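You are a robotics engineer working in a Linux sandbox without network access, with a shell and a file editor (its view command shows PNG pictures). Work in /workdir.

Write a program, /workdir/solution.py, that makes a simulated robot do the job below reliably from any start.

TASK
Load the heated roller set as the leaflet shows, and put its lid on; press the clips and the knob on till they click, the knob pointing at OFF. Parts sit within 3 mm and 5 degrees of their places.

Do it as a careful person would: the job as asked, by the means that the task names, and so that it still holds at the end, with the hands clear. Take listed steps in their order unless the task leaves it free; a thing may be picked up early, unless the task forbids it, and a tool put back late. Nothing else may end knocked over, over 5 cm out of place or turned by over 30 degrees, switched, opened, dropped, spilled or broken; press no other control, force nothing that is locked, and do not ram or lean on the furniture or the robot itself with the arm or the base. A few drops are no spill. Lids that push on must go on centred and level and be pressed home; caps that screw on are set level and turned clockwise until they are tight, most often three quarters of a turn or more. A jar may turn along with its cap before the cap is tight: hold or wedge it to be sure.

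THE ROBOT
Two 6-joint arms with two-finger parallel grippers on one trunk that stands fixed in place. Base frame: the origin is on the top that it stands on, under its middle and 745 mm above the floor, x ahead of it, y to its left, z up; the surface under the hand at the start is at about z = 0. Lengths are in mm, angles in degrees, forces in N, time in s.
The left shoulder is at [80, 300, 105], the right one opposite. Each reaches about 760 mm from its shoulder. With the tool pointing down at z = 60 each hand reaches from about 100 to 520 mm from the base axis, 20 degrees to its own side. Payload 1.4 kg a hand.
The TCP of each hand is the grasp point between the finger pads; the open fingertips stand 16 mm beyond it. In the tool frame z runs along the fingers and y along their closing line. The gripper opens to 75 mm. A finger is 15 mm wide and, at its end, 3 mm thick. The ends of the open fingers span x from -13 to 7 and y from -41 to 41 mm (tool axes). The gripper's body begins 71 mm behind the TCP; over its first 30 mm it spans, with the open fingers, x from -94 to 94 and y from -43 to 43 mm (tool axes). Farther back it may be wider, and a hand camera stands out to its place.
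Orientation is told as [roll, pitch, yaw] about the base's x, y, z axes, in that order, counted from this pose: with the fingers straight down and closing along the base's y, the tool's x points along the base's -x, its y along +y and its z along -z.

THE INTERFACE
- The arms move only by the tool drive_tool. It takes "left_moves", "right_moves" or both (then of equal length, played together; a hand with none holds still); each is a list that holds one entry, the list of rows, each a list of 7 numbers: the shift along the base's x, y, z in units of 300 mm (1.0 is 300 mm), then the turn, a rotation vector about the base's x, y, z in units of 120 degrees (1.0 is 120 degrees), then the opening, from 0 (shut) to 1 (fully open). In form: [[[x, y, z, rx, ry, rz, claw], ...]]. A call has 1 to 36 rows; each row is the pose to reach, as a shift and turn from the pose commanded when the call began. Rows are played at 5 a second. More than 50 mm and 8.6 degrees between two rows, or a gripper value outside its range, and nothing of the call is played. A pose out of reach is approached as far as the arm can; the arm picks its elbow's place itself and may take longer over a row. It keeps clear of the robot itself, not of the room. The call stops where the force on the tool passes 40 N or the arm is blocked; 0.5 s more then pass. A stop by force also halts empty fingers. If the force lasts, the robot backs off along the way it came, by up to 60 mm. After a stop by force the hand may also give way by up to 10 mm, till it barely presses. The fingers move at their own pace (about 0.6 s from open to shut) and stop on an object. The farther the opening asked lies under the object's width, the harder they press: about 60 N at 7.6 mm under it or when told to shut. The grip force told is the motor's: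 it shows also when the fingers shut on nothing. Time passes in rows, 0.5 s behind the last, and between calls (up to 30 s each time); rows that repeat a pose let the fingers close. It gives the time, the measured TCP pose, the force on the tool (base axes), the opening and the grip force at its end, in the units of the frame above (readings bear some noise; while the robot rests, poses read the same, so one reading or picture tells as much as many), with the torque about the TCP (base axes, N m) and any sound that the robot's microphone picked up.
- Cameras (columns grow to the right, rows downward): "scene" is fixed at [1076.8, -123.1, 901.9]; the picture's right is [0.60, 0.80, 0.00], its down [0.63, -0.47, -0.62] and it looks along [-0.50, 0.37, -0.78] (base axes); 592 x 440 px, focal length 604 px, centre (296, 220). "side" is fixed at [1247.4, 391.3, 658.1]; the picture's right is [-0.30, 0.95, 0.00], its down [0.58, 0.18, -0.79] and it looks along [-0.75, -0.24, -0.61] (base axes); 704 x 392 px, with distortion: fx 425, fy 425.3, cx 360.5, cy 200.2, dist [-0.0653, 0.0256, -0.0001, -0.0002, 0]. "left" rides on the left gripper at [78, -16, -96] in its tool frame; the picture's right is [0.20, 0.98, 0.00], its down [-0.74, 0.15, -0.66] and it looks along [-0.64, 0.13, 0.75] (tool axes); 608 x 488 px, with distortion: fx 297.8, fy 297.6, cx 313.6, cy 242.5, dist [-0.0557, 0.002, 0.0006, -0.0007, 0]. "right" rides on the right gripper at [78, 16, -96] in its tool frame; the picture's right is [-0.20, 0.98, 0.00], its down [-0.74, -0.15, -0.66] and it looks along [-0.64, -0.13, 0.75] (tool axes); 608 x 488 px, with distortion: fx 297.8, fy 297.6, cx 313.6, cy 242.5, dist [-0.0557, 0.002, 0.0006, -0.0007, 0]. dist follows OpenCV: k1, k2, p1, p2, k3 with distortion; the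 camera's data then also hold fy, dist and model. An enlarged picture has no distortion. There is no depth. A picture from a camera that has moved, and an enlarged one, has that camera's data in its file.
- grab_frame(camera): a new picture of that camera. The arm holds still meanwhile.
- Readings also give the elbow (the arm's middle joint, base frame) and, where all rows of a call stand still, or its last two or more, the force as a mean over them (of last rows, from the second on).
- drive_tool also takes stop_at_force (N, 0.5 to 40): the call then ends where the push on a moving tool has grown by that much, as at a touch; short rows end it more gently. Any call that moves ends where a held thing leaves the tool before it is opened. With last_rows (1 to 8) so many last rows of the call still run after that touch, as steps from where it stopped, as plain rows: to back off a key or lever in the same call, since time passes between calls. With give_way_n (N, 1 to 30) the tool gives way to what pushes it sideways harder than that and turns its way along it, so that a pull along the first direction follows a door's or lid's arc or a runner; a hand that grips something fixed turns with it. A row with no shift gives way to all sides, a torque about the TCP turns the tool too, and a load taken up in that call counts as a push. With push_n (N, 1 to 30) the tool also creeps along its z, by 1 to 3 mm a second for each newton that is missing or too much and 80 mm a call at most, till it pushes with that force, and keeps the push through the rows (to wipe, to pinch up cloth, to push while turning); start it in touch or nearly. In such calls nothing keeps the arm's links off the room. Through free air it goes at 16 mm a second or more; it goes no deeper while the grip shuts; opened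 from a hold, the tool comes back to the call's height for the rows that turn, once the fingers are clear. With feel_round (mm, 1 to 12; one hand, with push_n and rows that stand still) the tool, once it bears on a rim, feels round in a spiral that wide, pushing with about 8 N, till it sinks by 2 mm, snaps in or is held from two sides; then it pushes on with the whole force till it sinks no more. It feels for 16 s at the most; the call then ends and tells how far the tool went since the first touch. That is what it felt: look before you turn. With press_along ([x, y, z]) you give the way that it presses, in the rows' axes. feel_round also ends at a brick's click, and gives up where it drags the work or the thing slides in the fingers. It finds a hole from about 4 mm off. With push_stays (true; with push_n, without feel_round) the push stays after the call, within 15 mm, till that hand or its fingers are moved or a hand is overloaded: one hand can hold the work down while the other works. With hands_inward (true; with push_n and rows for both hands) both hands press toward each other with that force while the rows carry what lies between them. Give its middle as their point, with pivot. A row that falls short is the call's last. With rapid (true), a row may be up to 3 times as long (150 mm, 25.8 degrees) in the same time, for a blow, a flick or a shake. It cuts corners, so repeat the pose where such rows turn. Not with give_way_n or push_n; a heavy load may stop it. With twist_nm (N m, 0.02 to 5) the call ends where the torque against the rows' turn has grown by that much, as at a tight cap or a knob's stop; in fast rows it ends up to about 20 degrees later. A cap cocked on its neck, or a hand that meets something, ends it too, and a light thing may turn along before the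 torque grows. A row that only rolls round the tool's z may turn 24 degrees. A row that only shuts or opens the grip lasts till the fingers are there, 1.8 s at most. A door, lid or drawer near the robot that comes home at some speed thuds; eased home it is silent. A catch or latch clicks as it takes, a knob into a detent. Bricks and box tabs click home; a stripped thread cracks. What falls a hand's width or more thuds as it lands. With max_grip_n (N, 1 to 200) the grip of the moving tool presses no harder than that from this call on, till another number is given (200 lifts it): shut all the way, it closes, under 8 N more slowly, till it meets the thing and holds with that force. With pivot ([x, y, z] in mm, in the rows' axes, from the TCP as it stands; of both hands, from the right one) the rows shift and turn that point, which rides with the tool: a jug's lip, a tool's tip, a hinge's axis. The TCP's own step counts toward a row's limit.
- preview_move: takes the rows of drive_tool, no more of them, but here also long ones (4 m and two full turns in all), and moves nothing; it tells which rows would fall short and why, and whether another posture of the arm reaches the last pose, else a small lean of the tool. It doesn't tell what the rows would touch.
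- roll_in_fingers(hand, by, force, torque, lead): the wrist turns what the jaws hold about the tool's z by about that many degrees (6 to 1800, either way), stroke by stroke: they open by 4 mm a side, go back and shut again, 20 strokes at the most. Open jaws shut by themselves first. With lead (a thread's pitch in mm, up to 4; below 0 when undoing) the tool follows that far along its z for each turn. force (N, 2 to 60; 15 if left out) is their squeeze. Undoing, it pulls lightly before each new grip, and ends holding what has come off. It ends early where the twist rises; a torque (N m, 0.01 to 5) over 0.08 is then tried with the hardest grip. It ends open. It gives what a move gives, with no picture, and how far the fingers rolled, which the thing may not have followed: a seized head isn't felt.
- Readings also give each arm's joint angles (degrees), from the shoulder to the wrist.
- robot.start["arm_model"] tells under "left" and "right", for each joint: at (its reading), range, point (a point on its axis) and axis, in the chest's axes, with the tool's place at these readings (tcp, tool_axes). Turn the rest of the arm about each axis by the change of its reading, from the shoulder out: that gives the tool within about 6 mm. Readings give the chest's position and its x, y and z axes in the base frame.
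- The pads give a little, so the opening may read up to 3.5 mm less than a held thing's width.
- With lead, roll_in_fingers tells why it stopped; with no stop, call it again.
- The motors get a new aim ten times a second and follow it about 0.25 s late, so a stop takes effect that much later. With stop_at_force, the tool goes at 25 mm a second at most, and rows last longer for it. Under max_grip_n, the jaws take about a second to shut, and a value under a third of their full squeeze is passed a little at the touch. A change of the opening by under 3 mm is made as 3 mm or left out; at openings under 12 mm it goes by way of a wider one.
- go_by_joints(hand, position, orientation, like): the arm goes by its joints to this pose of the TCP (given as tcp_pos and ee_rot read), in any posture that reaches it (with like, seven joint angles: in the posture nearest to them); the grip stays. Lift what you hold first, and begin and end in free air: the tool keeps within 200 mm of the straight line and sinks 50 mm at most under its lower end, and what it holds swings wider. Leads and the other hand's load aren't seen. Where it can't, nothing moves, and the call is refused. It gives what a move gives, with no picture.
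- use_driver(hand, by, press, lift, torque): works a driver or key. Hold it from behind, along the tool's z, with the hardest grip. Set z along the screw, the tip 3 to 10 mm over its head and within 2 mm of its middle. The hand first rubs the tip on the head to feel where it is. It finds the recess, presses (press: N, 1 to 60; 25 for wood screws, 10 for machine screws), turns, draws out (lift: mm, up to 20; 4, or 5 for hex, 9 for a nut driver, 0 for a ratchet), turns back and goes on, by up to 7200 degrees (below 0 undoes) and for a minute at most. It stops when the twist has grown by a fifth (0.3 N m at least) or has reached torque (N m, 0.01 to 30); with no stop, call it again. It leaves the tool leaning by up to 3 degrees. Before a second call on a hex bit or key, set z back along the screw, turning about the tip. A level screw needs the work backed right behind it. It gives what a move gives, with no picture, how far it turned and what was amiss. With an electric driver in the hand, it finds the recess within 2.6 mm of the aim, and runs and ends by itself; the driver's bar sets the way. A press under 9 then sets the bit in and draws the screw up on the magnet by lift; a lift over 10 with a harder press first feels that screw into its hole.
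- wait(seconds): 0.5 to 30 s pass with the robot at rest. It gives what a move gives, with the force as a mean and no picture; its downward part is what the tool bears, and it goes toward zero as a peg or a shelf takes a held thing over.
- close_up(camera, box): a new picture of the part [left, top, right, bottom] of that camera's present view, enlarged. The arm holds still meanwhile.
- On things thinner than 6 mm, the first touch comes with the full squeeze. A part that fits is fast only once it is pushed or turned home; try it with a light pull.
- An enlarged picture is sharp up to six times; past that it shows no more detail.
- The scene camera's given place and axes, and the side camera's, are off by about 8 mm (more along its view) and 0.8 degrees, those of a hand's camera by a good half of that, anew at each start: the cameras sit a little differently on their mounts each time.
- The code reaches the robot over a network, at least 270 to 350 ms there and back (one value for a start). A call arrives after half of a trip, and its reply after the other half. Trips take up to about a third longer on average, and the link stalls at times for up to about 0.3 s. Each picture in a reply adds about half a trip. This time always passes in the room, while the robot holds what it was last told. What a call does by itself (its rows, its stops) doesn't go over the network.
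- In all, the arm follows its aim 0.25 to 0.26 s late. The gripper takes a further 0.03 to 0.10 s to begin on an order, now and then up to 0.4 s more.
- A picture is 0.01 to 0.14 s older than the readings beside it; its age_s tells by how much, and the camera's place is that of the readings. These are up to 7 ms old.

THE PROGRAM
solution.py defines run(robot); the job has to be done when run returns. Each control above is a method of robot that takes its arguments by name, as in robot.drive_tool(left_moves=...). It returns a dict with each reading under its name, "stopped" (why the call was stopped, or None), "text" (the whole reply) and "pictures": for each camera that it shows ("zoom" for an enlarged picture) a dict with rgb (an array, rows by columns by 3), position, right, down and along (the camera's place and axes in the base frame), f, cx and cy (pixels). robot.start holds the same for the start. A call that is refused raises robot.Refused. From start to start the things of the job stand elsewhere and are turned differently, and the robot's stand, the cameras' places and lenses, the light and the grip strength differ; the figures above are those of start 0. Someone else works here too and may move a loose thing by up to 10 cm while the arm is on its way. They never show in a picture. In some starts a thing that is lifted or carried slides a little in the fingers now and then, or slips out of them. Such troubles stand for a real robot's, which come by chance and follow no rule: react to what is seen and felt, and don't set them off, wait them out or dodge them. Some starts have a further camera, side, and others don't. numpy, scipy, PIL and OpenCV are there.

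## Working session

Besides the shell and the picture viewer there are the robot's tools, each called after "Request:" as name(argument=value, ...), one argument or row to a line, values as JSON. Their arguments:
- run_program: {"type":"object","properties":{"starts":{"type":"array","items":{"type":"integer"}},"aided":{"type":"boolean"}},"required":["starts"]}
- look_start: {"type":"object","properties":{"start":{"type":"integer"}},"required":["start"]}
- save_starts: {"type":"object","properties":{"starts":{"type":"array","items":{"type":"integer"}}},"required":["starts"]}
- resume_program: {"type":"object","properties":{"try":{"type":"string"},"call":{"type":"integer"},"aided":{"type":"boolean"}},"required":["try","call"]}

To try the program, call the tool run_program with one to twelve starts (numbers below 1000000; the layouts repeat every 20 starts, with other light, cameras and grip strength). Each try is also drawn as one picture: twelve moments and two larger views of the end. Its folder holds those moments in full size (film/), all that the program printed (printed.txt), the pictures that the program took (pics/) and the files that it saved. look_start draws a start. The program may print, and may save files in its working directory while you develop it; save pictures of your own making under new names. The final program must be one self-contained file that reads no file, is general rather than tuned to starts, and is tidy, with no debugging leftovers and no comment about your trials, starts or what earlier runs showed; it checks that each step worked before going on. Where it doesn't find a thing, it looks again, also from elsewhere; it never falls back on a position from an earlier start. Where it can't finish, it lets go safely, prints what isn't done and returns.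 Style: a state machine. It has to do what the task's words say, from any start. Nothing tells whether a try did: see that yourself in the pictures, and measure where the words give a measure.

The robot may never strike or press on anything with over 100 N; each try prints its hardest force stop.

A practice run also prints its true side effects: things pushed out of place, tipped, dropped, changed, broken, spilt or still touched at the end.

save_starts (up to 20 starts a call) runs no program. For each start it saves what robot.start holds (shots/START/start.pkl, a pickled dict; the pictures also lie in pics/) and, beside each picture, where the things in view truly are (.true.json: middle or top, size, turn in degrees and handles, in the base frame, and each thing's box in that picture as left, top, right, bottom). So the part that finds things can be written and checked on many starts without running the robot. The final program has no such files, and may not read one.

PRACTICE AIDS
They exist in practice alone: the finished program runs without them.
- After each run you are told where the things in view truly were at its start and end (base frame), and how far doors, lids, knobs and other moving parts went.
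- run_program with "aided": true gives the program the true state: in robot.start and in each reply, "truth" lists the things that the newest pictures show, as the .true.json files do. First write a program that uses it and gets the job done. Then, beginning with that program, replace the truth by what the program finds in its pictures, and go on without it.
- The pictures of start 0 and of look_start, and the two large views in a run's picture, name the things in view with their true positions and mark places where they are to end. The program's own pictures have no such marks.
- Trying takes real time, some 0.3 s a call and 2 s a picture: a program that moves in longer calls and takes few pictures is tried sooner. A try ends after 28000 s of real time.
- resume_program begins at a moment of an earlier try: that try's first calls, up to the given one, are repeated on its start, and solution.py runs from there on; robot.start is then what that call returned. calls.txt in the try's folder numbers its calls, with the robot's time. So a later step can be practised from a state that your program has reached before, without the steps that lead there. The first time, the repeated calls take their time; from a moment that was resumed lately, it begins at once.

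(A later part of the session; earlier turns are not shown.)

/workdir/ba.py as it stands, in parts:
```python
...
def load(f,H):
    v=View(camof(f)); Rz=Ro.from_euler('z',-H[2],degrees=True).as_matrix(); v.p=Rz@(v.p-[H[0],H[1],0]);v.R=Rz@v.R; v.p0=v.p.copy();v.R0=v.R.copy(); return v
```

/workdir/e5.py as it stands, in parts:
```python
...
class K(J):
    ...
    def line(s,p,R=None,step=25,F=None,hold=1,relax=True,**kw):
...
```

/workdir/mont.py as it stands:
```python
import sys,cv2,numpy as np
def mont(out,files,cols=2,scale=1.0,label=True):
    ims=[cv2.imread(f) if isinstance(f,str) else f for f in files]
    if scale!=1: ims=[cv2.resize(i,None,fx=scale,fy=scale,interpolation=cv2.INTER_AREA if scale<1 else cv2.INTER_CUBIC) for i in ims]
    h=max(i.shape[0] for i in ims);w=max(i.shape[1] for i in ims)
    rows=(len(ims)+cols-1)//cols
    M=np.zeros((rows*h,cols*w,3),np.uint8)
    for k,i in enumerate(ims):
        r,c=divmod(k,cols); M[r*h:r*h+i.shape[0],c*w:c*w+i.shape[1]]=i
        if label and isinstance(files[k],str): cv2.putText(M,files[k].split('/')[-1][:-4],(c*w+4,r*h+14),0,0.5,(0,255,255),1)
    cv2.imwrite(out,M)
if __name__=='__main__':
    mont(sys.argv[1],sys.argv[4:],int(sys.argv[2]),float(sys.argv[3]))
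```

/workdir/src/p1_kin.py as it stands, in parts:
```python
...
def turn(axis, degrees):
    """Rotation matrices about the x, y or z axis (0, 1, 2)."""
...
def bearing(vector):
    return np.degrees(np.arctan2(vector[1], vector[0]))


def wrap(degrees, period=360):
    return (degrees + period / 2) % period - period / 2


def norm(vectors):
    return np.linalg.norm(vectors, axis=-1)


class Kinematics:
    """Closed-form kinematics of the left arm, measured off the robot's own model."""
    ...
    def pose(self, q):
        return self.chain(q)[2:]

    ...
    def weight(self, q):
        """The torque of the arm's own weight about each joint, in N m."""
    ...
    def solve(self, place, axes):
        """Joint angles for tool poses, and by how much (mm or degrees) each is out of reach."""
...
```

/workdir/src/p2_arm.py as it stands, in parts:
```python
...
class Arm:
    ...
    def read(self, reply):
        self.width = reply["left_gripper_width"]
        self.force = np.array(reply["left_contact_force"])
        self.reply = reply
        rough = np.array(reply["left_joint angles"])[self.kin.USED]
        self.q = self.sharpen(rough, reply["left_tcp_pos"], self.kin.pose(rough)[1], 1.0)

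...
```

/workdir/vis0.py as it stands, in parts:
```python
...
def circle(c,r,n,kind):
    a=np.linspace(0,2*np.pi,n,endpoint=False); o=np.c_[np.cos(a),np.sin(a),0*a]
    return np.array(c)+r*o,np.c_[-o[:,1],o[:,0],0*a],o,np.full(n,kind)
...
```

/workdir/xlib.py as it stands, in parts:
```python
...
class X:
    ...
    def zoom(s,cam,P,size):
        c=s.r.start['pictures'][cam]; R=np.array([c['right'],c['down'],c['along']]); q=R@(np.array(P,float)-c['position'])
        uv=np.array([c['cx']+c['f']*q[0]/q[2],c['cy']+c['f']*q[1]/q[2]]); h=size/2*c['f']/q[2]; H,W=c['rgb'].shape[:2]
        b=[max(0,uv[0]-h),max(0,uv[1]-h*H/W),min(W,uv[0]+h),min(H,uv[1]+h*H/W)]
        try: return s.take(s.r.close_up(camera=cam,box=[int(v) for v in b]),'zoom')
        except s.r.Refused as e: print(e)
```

View /workdir/v/m1.png

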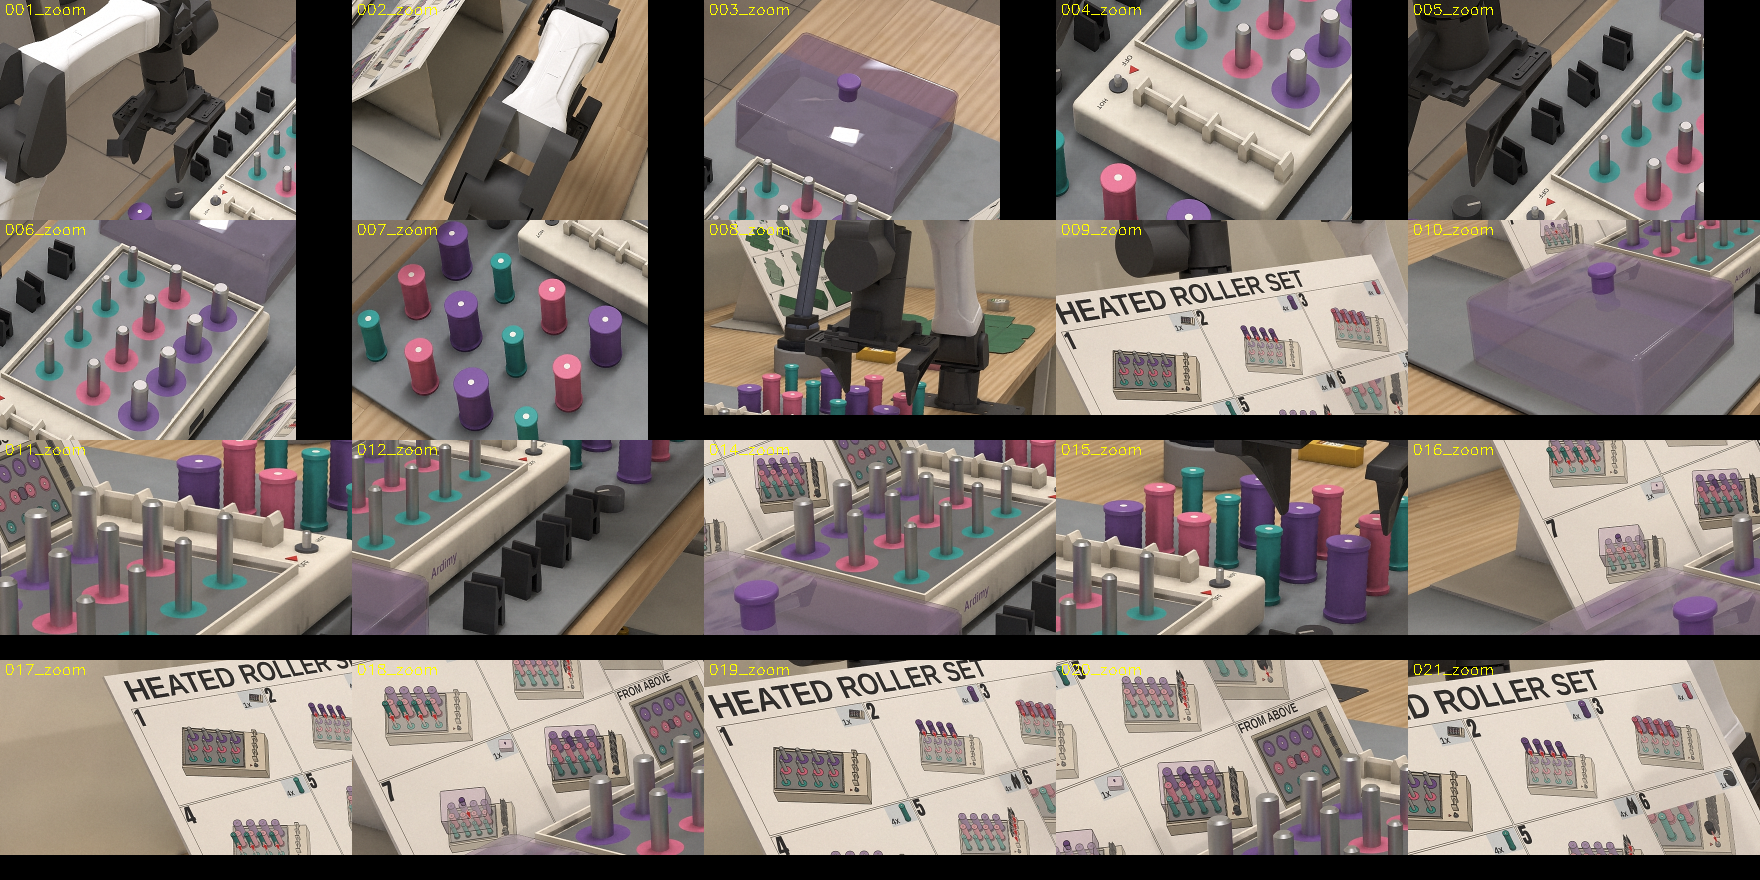

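View /workdir/v/m2.png

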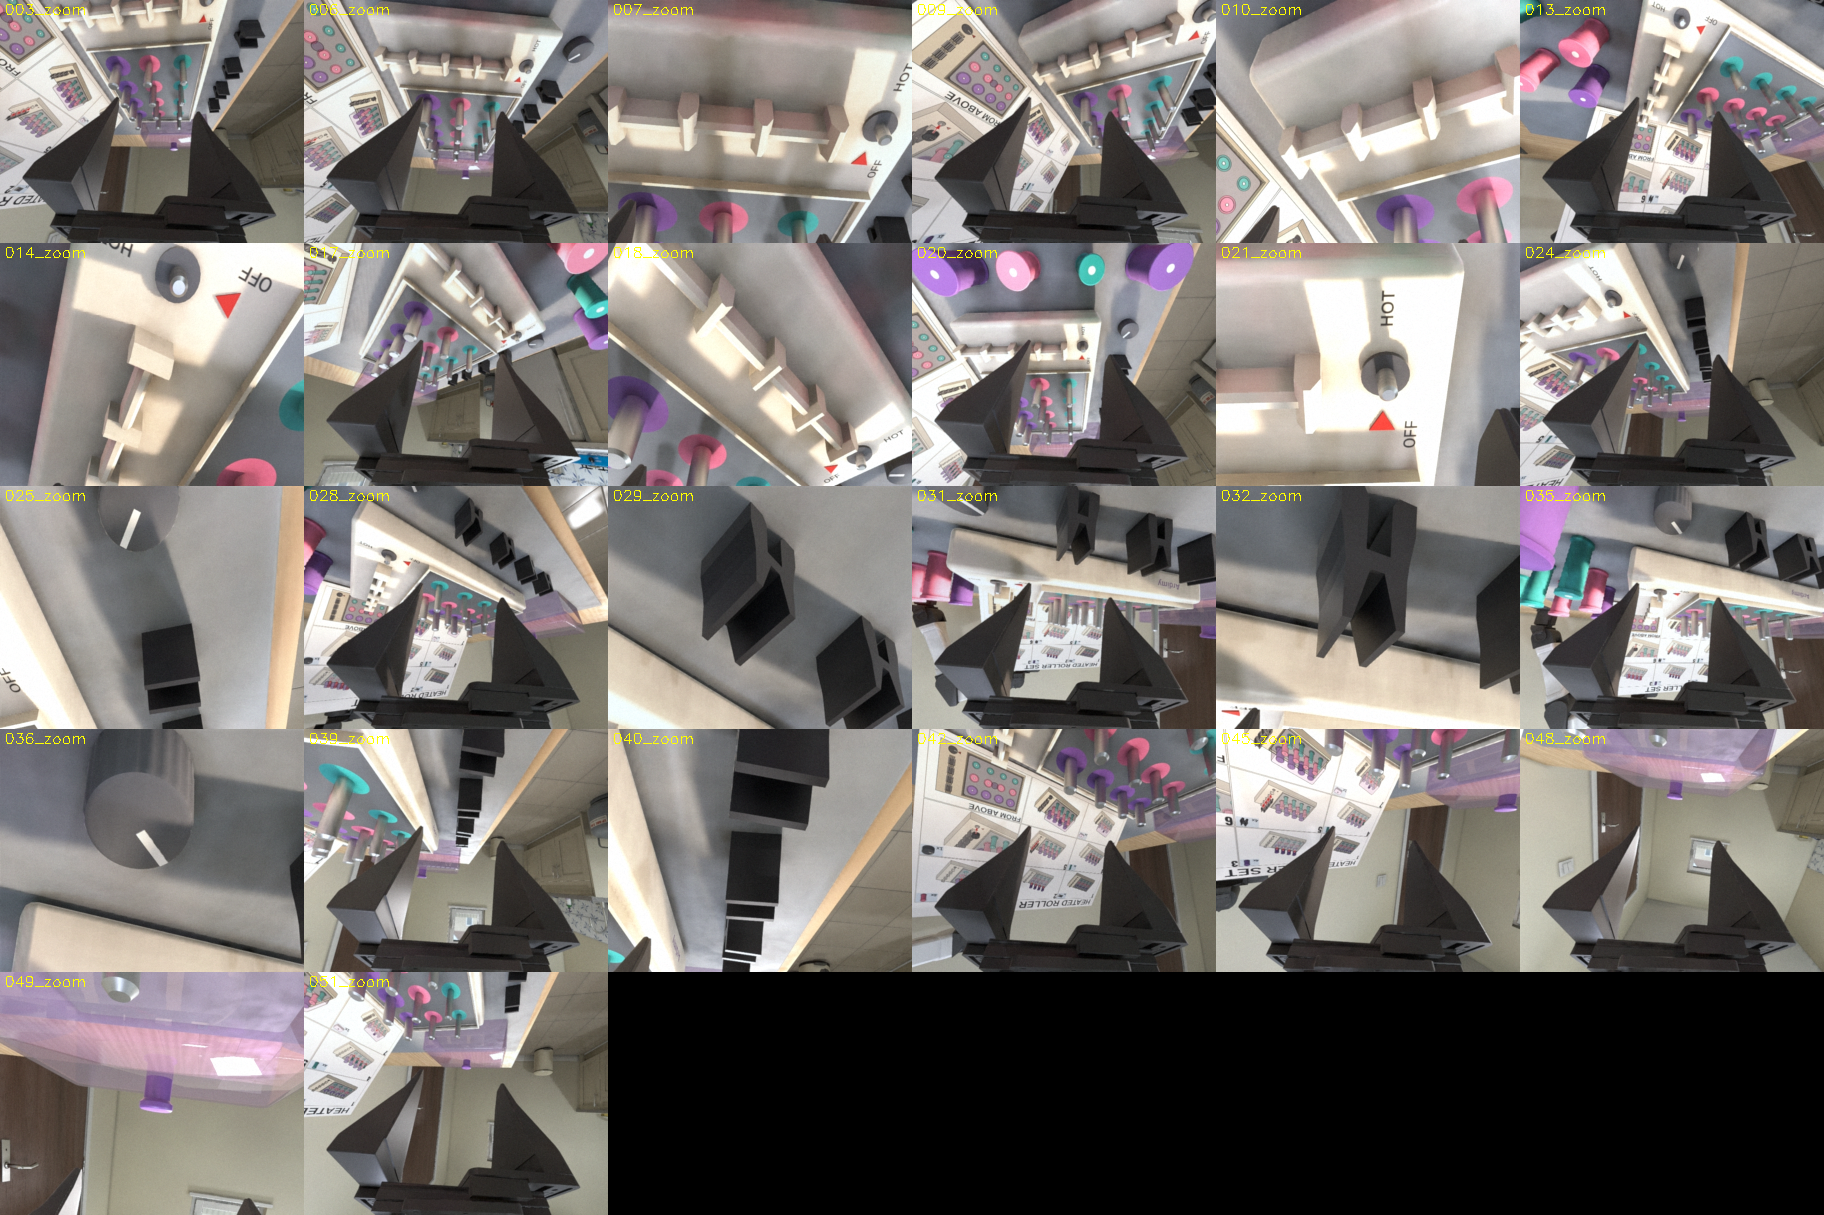

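```bash
cd /workdir && cat > an1.py <<'EOF'
exec(open('src/p1_kin.py').read())
import pickle,sys
np.set_printoptions(precision=2,suppress=True,linewidth=200)
im=np.full((600,900,3),255,np.uint8)
def pt(j,x,y): return (int(150+300*(j%3)+x*90),int(150+300*(j//3)-y*90))
for j in range(6):
    cv2.line(im,pt(j,-1.5,-1.5),pt(j,1.5,1.5),(0,0,0));cv2.line(im,pt(j,-1.5,0),pt(j,1.5,0),(0,0,0));cv2.line(im,pt(j,0,-1.5),pt(j,0,1.5),(0,0,0))
for run,col in zip(sys.argv[1:],[(0,0,255),(255,0,0)]):
    rec=pickle.load(open(f'runs/{run}/rec.pkl','rb')); K=Kinematics(pickle.load(open(f'runs/{run}/log.pkl','rb'))[0])
    for kind in ('big','small','wait'):
        r=[x for x in rec if x[0]==kind]; q0,q,g=[np.array([x[i] for x in r]) for i in (1,2,3)]
        e=K.pose(g)[0]-K.pose(q)[0]; print(run,kind,'mean',(g-q).mean(0),'std',(g-q).std(0),'tcp rms',np.sqrt((e**2).mean(0)))
        if kind=='small':
            for j in range(6):
                for a,b in zip((q-q0)[:,j],(g-q0)[:,j]): cv2.circle(im,pt(j,a,b),2,col,-1)
cv2.imwrite('v/m1.png',im)
EOF
python3 an1.py 014_start14 014_start19
```

```text
014_start14 big mean [-0.05 -0.04  0.15 -0.05 -0.04 -0.04] std [0.07 0.29 0.49 0.29 0.15 0.16] tcp rms [0.98 0.71 0.99]
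014_start14 small mean [-0.04  0.24 -0.13  0.06  0.02 -0.01] std [0.13 0.32 0.43 0.26 0.11 0.11] tcp rms [1.32 1.14 3.11]
014_start14 wait mean [ 0.   -0.   -0.01 -0.   -0.   -0.  ] std [0.01 0.01 0.02 0.02 0.02 0.02] tcp rms [0.07 0.11 0.09]
014_start19 big mean [ 0.01  0.04 -0.02 -0.   -0.02  0.02] std [0.07 0.18 0.34 0.3  0.12 0.13] tcp rms [0.67 0.55 1.  ]
014_start19 small mean [ 0.01  0.28 -0.04  0.03  0.02  0.01] std [0.08 0.34 0.33 0.27 0.11 0.13] tcp rms [1.12 0.78 3.78]
014_start19 wait mean [-0.   -0.   -0.01  0.01 -0.01 -0.  ] std [0.02 0.02 0.04 0.04 0.06 0.01] tcp rms [0.05 0.08 0.06]
```

View /workdir/v/m1.png

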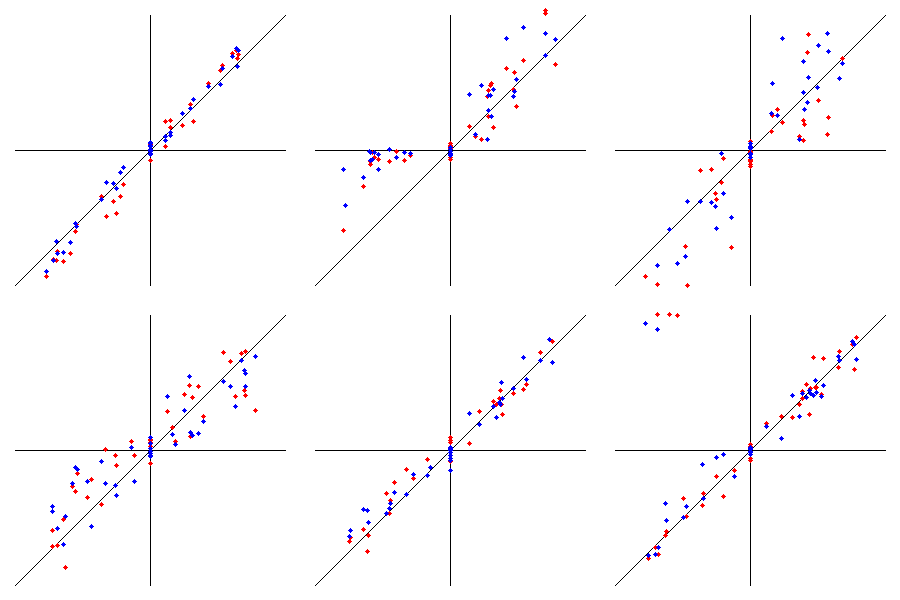

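```bash
cd /workdir && cat > an2.py <<'EOF'
exec(open('src/p1_kin.py').read())
import pickle,sys
np.set_printoptions(precision=2,suppress=True,linewidth=200)
for run in sys.argv[1:]:
    Lg=pickle.load(open(f'runs/{run}/log.pkl','rb')); K=Kinematics(Lg[0]); rows=[]
    for a,b in zip(Lg,Lg[1:]):
        if a['call']=='drive_tool':
            t=np.array(a['args']['left_moves'][0]); p,R=K.pose(a['aim0']); aims=K.solve(p+t[:,:3]*300,Rotation.from_rotvec(t[:,3:6]*120,degrees=True).as_matrix()@R)[0]
            if len(aims)<3: continue
            rows.append((a['q0'],b['q0'],aims[-2],aims[-1]))
    q0,q1,aim,rel=[np.array(x) for x in zip(*rows)]; G=K.weight(q1); d=q1-q0; off=aim-q1
    print(run,'G range',G.min(0),G.max(0))
    for j in range(6):
        k=(abs(d[:,j])>.25)&(np.sign(aim-rel)[:,j]==np.sign(d[:,j])); s=np.sign(d[k,j]); g=G[k,j]; small=(abs(d[k]).max(1)<3)
        for name,F in (('s',[s,s*0+1]),('sG',[s,s*0+1,s*abs(g),g]),('sGsm',[s,s*0+1,s*abs(g),g,s*small])):
            A=np.array(F).T; w=np.linalg.solve(A.T@A+.01*np.eye(len(F)),A.T@off[k,j]); r=off[k,j]-A@w; print('  ',j,name,w,'res %.2f small %.2f'%(r.std(),r[small].std()),k.sum())
EOF
python3 an2.py 014_start14 014_start19
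```

```text
014_start14 G range [ 0.    3.35  4.94 -0.1  -0.1  -0.  ] [ 0.   12.07  6.46  1.39  0.3   0.  ]
   0 s [0.62 0.01] res 0.12 small 0.11 68
   0 sG [0.62 0.01 0.   0.  ] res 0.12 small 0.11 68
   0 sGsm [ 0.66  0.01  0.    0.   -0.11] res 0.11 small 0.09 68
   1 s [1.47 0.05] res 0.35 small 0.32 60
   1 sG [ 0.43 -0.19  0.14 -0.01] res 0.25 small 0.20 60
   1 sGsm [ 0.41 -0.19  0.14 -0.01 -0.05] res 0.25 small 0.20 60
   2 s [ 1.23 -0.23] res 0.44 small 0.42 66
   2 sG [-0.15  0.31  0.24 -0.09] res 0.43 small 0.45 66
   2 sGsm [-1.36 -0.4   0.47  0.03 -0.39] res 0.40 small 0.41 66
   3 s [ 1.07 -0.01] res 0.27 small 0.30 68
   3 sG [ 0.9  -0.12  0.2   0.14] res 0.26 small 0.28 68
   3 sGsm [ 0.91 -0.11  0.17  0.12  0.04] res 0.26 small 0.28 68
   4 s [ 1.25 -0.  ] res 0.13 small 0.11 66
   4 sG [ 1.28 -0.02 -0.59  0.16] res 0.13 small 0.10 66
   4 sGsm [ 1.26 -0.02 -0.5   0.14  0.03] res 0.13 small 0.10 66
   5 s [0.89 0.01] res 0.14 small 0.13 72
   5 sG [0.89 0.01 0.   0.  ] res 0.14 small 0.13 72
   5 sGsm [ 0.89  0.01  0.    0.   -0.01] res 0.14 small 0.13 72
014_start19 G range [ 0.    3.33  4.94 -0.09 -0.1  -0.  ] [ 0.   12.03  6.45  1.38  0.3   0.  ]
   0 s [0.59 0.03] res 0.10 small 0.09 64
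   0 sG [0.59 0.03 0.   0.  ] res 0.10 small 0.09 64
   0 sGsm [ 0.61  0.03  0.    0.   -0.05] res 0.10 small 0.08 64
   1 s [1.46 0.01] res 0.30 small 0.29 60
   1 sG [ 0.54 -0.1   0.12 -0.02] res 0.17 small 0.19 60
   1 sGsm [ 0.5  -0.11  0.13 -0.02 -0.12] res 0.17 small 0.19 60
   2 s [ 1.12 -0.22] res 0.30 small 0.31 71
   2 sG [ 0.23 -0.13  0.15 -0.01] res 0.29 small 0.31 71
   2 sGsm [-0.82 -0.67  0.35  0.08 -0.3 ] res 0.26 small 0.28 71
   3 s [ 1.25 -0.08] res 0.23 small 0.24 67
   3 sG [ 1.08  0.04  0.19 -0.12] res 0.21 small 0.24 67
   3 sGsm [ 1.1   0.06  0.11 -0.15  0.1 ] res 0.21 small 0.23 67
   4 s [0.96 0.03] res 0.14 small 0.11 68
   4 sG [0.96 0.03 0.22 0.37] res 0.14 small 0.11 68
   4 sGsm [0.93 0.03 0.39 0.31 0.06] res 0.14 small 0.11 68
   5 s [0.69 0.02] res 0.14 small 0.11 69
   5 sG [ 0.69  0.02 -0.    0.  ] res 0.14 small 0.11 69
   5 sGsm [ 0.68  0.02 -0.    0.    0.02] res 0.14 small 0.11 69
```

```bash
cd /workdir && cat >> an2.py <<'EOF'
    for j in (1,2,3,4):
        k=(abs(d[:,j])>.25)&(np.sign(aim-rel)[:,j]==np.sign(d[:,j])); s=np.sign(d[k,j]); g=G[k,j]
        A=np.array([s,s*0+1,s*abs(g)*(j!=2)]).T; w=np.linalg.solve(A.T@A+.01*np.eye(3),A.T@off[k,j]); r=off[k,j]-A@w; x=q1[k,j]
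        for name,v in (('friction',r*s),('bias',r)):
            best=[]
            for per in np.exp(np.linspace(np.log(1),np.log(120),1500)):
                B=np.c_[np.sin(2*np.pi*x/per),np.cos(2*np.pi*x/per)]; c=np.linalg.lstsq(B,v,rcond=None)[0]; best.append(((v-B@c).std(),per))
            print('ripple',j,name,'%.2f'%v.std(),np.array(min(best)),'lag1 corr near %.2f'%np.corrcoef(v[1:][abs(np.diff(x))<1.5],v[:-1][abs(np.diff(x))<1.5])[0,1])
EOF
python3 an2.py 014_start14 014_start19 | grep ripple
```

```text
ripple 1 friction 0.25 [0.23 1.66] lag1 corr near 0.38
ripple 1 bias 0.25 [0.23 1.69] lag1 corr near 0.56
ripple 2 friction 0.44 [0.41 1.17] lag1 corr near 0.23
ripple 2 bias 0.44 [0.41 1.7 ] lag1 corr near 0.05
ripple 3 friction 0.26 [0.25 2.51] lag1 corr near 0.36
ripple 3 bias 0.26 [0.24 5.89] lag1 corr near 0.02
ripple 4 friction 0.13 [0.12 2.16] lag1 corr near 0.01
ripple 4 bias 0.13 [0.11 1.02] lag1 corr near -0.22
ripple 1 friction 0.18 [0.16 1.49] lag1 corr near -0.16
ripple 1 bias 0.18 [0.16 1.25] lag1 corr near 0.39
ripple 2 friction 0.30 [0.27 2.4 ] lag1 corr near 0.01
ripple 2 bias 0.30 [0.27 1.42] lag1 corr near 0.05
ripple 3 friction 0.22 [0.2  2.68] lag1 corr near -0.06
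ripple 3 bias 0.22 [0.2  2.33] lag1 corr near 0.13
ripple 4 friction 0.14 [0.13 1.55] lag1 corr near -0.24
ripple 4 bias 0.14 [0.13 1.1 ] lag1 corr near -0.30
```

```bash
cd /workdir && python3 - <<'EOF'
import cv2,glob
from mont import mont
ims=[cv2.imread(f'shots/{s}/pics/000_left.png')[0:300,60:480] for s in range(20)]
mont('v/m1.png',ims,5,0.85)
EOF
```

```text
(no output)
```

View /workdir/v/m1.png

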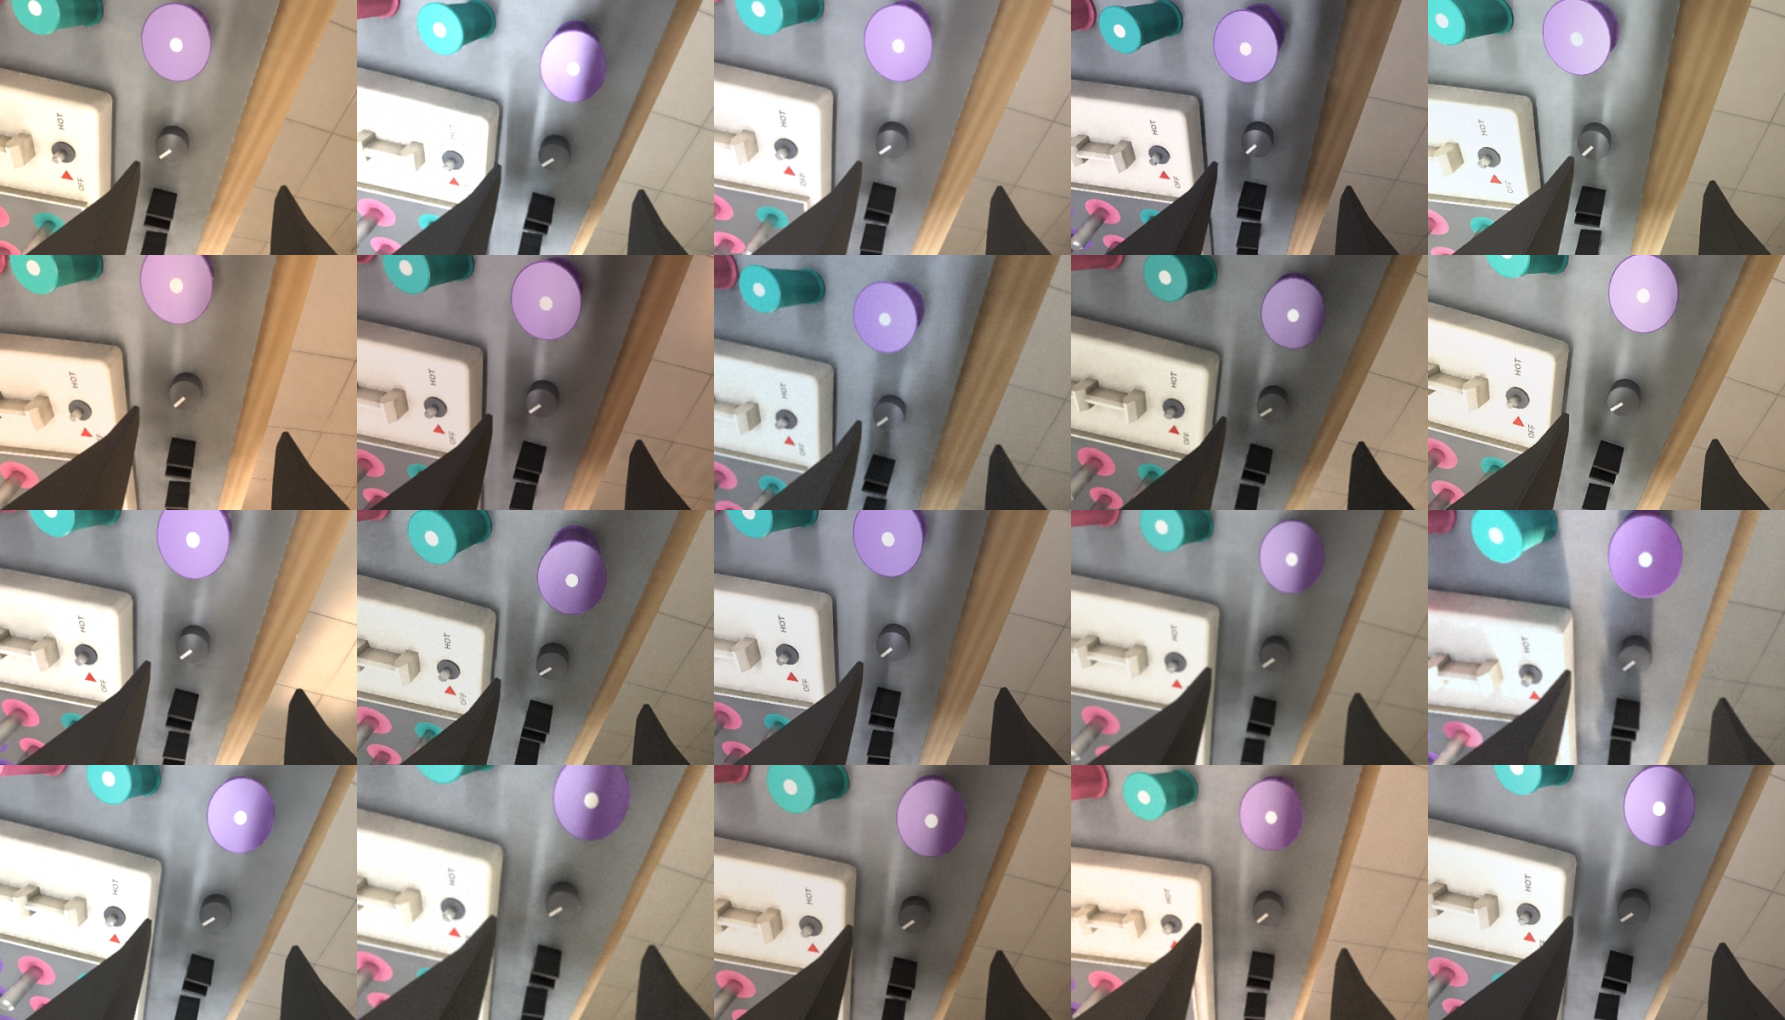

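```bash
cd /workdir && cat > src/p3_vision.py <<'EOF'


PURPLE, PINK, TEAL, BRIGHT, DARK, ANY = range(6)
HUES = (268, 338, 176)


class View:
    """An undistorted picture of the hand camera, with the arm's state when it was taken."""

    def __init__(self, picture, q, load, width):
        self.rgb = picture["rgb"].astype(np.float32)
        self.focal = picture["f"]
        self.centre = np.array([picture["cx"], picture["cy"]]) - 0.5
        self.size = np.array(self.rgb.shape[1::-1])
        self.q, self.load, self.width = q, load, width
        self.place = self.axes = self.free = self.known_colours = None

    def pixels(self, points):
        local = (points - self.place) @ self.axes
        return local[..., :2] / np.maximum(local[..., 2:], 1) * self.focal + self.centre

    def rays(self, pixels):
        flat = (pixels - self.centre) / self.focal
        return np.concatenate([flat, np.ones_like(flat[..., :1])], -1) @ self.axes.T

    @staticmethod
    def sample(image, pixels):
        grid = pixels.astype(np.float32).reshape(len(pixels), -1, 2)
        values = cv2.remap(image, grid[..., 0], grid[..., 1], cv2.INTER_LINEAR)
        return values.reshape(pixels.shape[:-1] + image.shape[2:])

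    def shows(self, points):
        """Which points lie in the picture and clear of the gripper."""
        return self.sample(self.free, self.pixels(points)[:, None])[:, 0] > 0.99

    @property
    def colours(self):
        """How much each pixel looks purple, pink and teal, from 0 to 1."""
        if self.known_colours is None:
            rgb = cv2.GaussianBlur(self.rgb, (0, 0), 1.2)
            coarse = rgb[::6, ::6].reshape(-1, 3)
            grey = (coarse.min(1) > 0.72 * coarse.max(1)) & (abs(coarse.mean(1) - 150) < 95)
            cast = np.median(coarse[grey] / coarse[grey].mean(1)[:, None], 0) if grey.any() else 1
            hue, chroma, value = cv2.split(cv2.cvtColor(np.float32(rgb / cast), cv2.COLOR_RGB2HSV))
            vivid = np.clip((chroma * value / (value + 12) - 0.14) / 0.14, 0, 1)
            self.known_colours = np.dstack(
                [vivid * np.clip((32 - abs(wrap(hue - middle))) / 12, 0, 1) for middle in HUES])
        return self.known_colours

    def measure(self, edges, reach):
        """Looks for each edge across its predicted place.

        Gives the edges' normals in the picture, where each was found, and whether it was.
        """
        points = edges[:, :3]
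        at = self.pixels(points)
        along = self.pixels(points + 0.1 * edges[:, 3:6]) - at
        along /= norm(along)[:, None] + 1e-12
        normal = along[:, ::-1] * [-1, 1]
        outward = self.pixels(points + 0.1 * edges[:, 6:9]) - at
        normal *= np.where((normal * outward).sum(1) < 0, -1, 1)[:, None]
        reach = np.broadcast_to(reach, len(edges))
        far = int(np.ceil(reach.max()))
        steps = np.arange(-far - 3, far + 4)
        line = at[:, None] + steps[:, None] * normal[:, None]
        profile = sum(self.sample(self.rgb, line + k * along[:, None]) for k in (-1, 0, 1)) / 3
        red, green, blue = np.moveaxis(profile, -1, 0)
        total = red + green + blue + 30
        light = 0.7 * np.log(total)
        traits = np.stack([3 * (blue - green) / total, 2 * (red - green) / total,
                           2.4 * (green - red) / total, light, -light], -1)
        drops = traits[:, 2:-4] - traits[:, 4:-2]
        drops = np.dstack([drops, norm(drops[..., :4])])
        each = np.arange(len(edges))
        drops = drops[each, :, edges[:, 9].astype(int)]
        share = abs(steps[3:-3]) / (reach[:, None] + 0.5)
        best = (drops * (1 - 0.5 * share ** 2) * (share < 1)).argmax(1)
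        window = profile[each[:, None], best[:, None] + np.arange(7)]
        inner, outer = window[:, :2].mean(1), window[:, 5:].mean(1)
        contrast = (inner - outer)[:, None]
        mix = ((window - outer[:, None]) * contrast).sum(-1) / ((contrast ** 2).sum(-1) + 1e-6)
        offset = best - far + np.clip(np.clip(mix[:, 1:6], -0.2, 1.2).sum(1) - 2.5, -1.5, 1.5)
        return normal, at + offset[:, None] * normal, drops[each, best] > 0.06

    def misses(self, points, normals, found):
        """How far points lie from their found edges in pixels, and that distance's gradient."""
        local = (points - self.place) @ self.axes
        slope = np.c_[normals, -(normals * local[:, :2]).sum(1) / local[:, 2]]
        gradient = (slope * self.focal / local[:, 2:]) @ self.axes.T
        return ((self.pixels(points) - found) * normals).sum(1), gradient


def edge_rows(points, along, outward, kind):
    """Edge samples, one a row: point, direction, outward normal, kind of contrast."""
    return np.c_[points, points * 0 + along, points * 0 + outward, np.full(len(points), kind)]


def circle(middle, radius, count, kind):
    outward = turn(2, np.arange(count) * 360 / count)[..., 0]
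    return edge_rows(middle + radius * outward, np.cross(Z, outward), outward, kind)


def segment(start, end, outward, count, kind):
    start, end = np.array(start, float), np.array(end, float)
    points = np.linspace(start, end, 2 * count + 1)[1::2]
    return edge_rows(points, (end - start) / norm(end - start), outward, kind)


def flanks(foot, radius, height, count, kind, eye):
    """The two outlines of an upright cylinder, as seen from the eye."""
    sight = (eye - foot)[:2]
    half = np.degrees(np.arccos(min(1, radius / (norm(sight) + 1e-9))))
    sides = turn(2, bearing(sight) + np.array([half, -half]))[..., 0]
    return np.vstack([segment(foot + radius * side, foot + radius * side + height * Z,
                              side, count, kind) for side in sides])


def box(x, y, z):
    """A solid from its spans: middle, half sizes, and whether it is round."""
    spans = np.array([x, y, z], float)
    return np.r_[spans.mean(1), np.ptp(spans, axis=1) / 2, 0]


def cylinder(x, y, radius, z):
    return np.array([x, y, np.mean(z), radius, radius, np.ptp(z) / 2, 1])


def distances(points, solids):
    """Signed distance from points to the nearest of some solids."""
    offset = abs(points[..., None, :] - solids[:, :3])
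    is_round = solids[:, 6] > 0
    offset[..., is_round, 0] = norm(offset[..., is_round, :2])
    offset[..., is_round, 1] = -1e3
    offset -= solids[:, 3:6]
    return (norm(np.maximum(offset, 0)) + np.minimum(offset.max(-1), 0)).min(-1)


def shaded(points, eye, solids, grow):
    """Which points have one of the solids, grown by some mm, between them and the eye."""
    half = np.maximum(solids[:, 3:6] + grow, 0.05)
    start, way = points[:, None] - solids[:, :3], (eye - points)[:, None] + 1e-9
    faces = np.stack([(-half - start) / way, (half - start) / way])
    a, b = (way[..., :2] ** 2).sum(-1), (start * way)[..., :2].sum(-1)
    root = np.sqrt(np.maximum(b * b - a * ((start[..., :2] ** 2).sum(-1) - half[:, 0] ** 2), 0))
    is_round = solids[:, 6] > 0
    enter = np.maximum(faces.min(0).max(-1), np.where(is_round, (-b - root) / a, 0))
    leave = np.minimum(faces.max(0).min(-1), np.where(is_round, (root - b) / a, 1))
    return (np.minimum(leave, 1) > np.maximum(enter, 0)).any(1)
EOF
cat > rp.py <<'EOF'
"""replay helpers"""
import glob,pickle,json,sys,os,time
for f in sorted(glob.glob('/workdir/src/p*.py')): exec(compile(open(f).read(),f,'exec'))
from mont import mont
np.set_printoptions(precision=2,suppress=True,linewidth=200)
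class Fake:
    Refused=Exception
    def __init__(s,start): s.start=start
def pic(f):
    d=json.load(open(f[:-4]+'.json')); d['rgb']=cv2.imread(f)[:,:,::-1].copy(); return d
def load(run):
    Lg=pickle.load(open(f'/workdir/runs/{run}/log.pkl','rb')); st=dict(Lg[0]); st['pictures']={'left':pic(f'/workdir/runs/{run}/pics/000_left.png')}
    fs=sorted(glob.glob(f'/workdir/runs/{run}/pics/*zoom.png')); calls=[(i,l) for i,l in enumerate(Lg) if l['call']=='close_up']
    return Fake(st),[(f,dict(l,n=i)) for f,(i,l) in zip(fs,calls)]
def paint(v,pts,z=1,col=(0,255,255),im=None,box=None):
    if im is None: im=cv2.resize(v.rgb[:,:,::-1].astype(np.uint8),None,fx=z,fy=z,interpolation=cv2.INTER_CUBIC)
    for u in v.pixels(np.array(pts,float).reshape(-1,3)):
        if abs(u).max()<3000: cv2.circle(im,tuple(np.round(((u+.5)*z-.5)*8).astype(int).tolist()),6,col,-1,cv2.LINE_AA,3)
    return im
EOF
cat runs/014_start14/pics/003_zoom.json; python3 - <<'EOF'
from rp import *
ims=[]
for f in ['runs/014_start14/pics/003_zoom.png','runs/014_start14/pics/020_zoom.png','runs/014_start19/pics/003_zoom.png','shots/1/pics/000_left.png','shots/6/pics/000_left.png','runs/014_start19/pics/051_zoom.png']:
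    v=View(pic(f),0,0,0); c=v.colours; ims+= [cv2.imread(f),(c[...,[0,2,1]]*255).astype(np.uint8)]
mont('v/m1.png',ims,4,.7)
EOF
```

```text
{"position": [363.9, 180.6, 234.5], "right": [0.0642, 0.9957, -0.0663], "down": [0.4978, 0.0256, 0.8669], "along": [0.8649, -0.0887, -0.4941], "f": 262.7, "cx": 313.9, "cy": 242.3, "age_s": 0.021}
```

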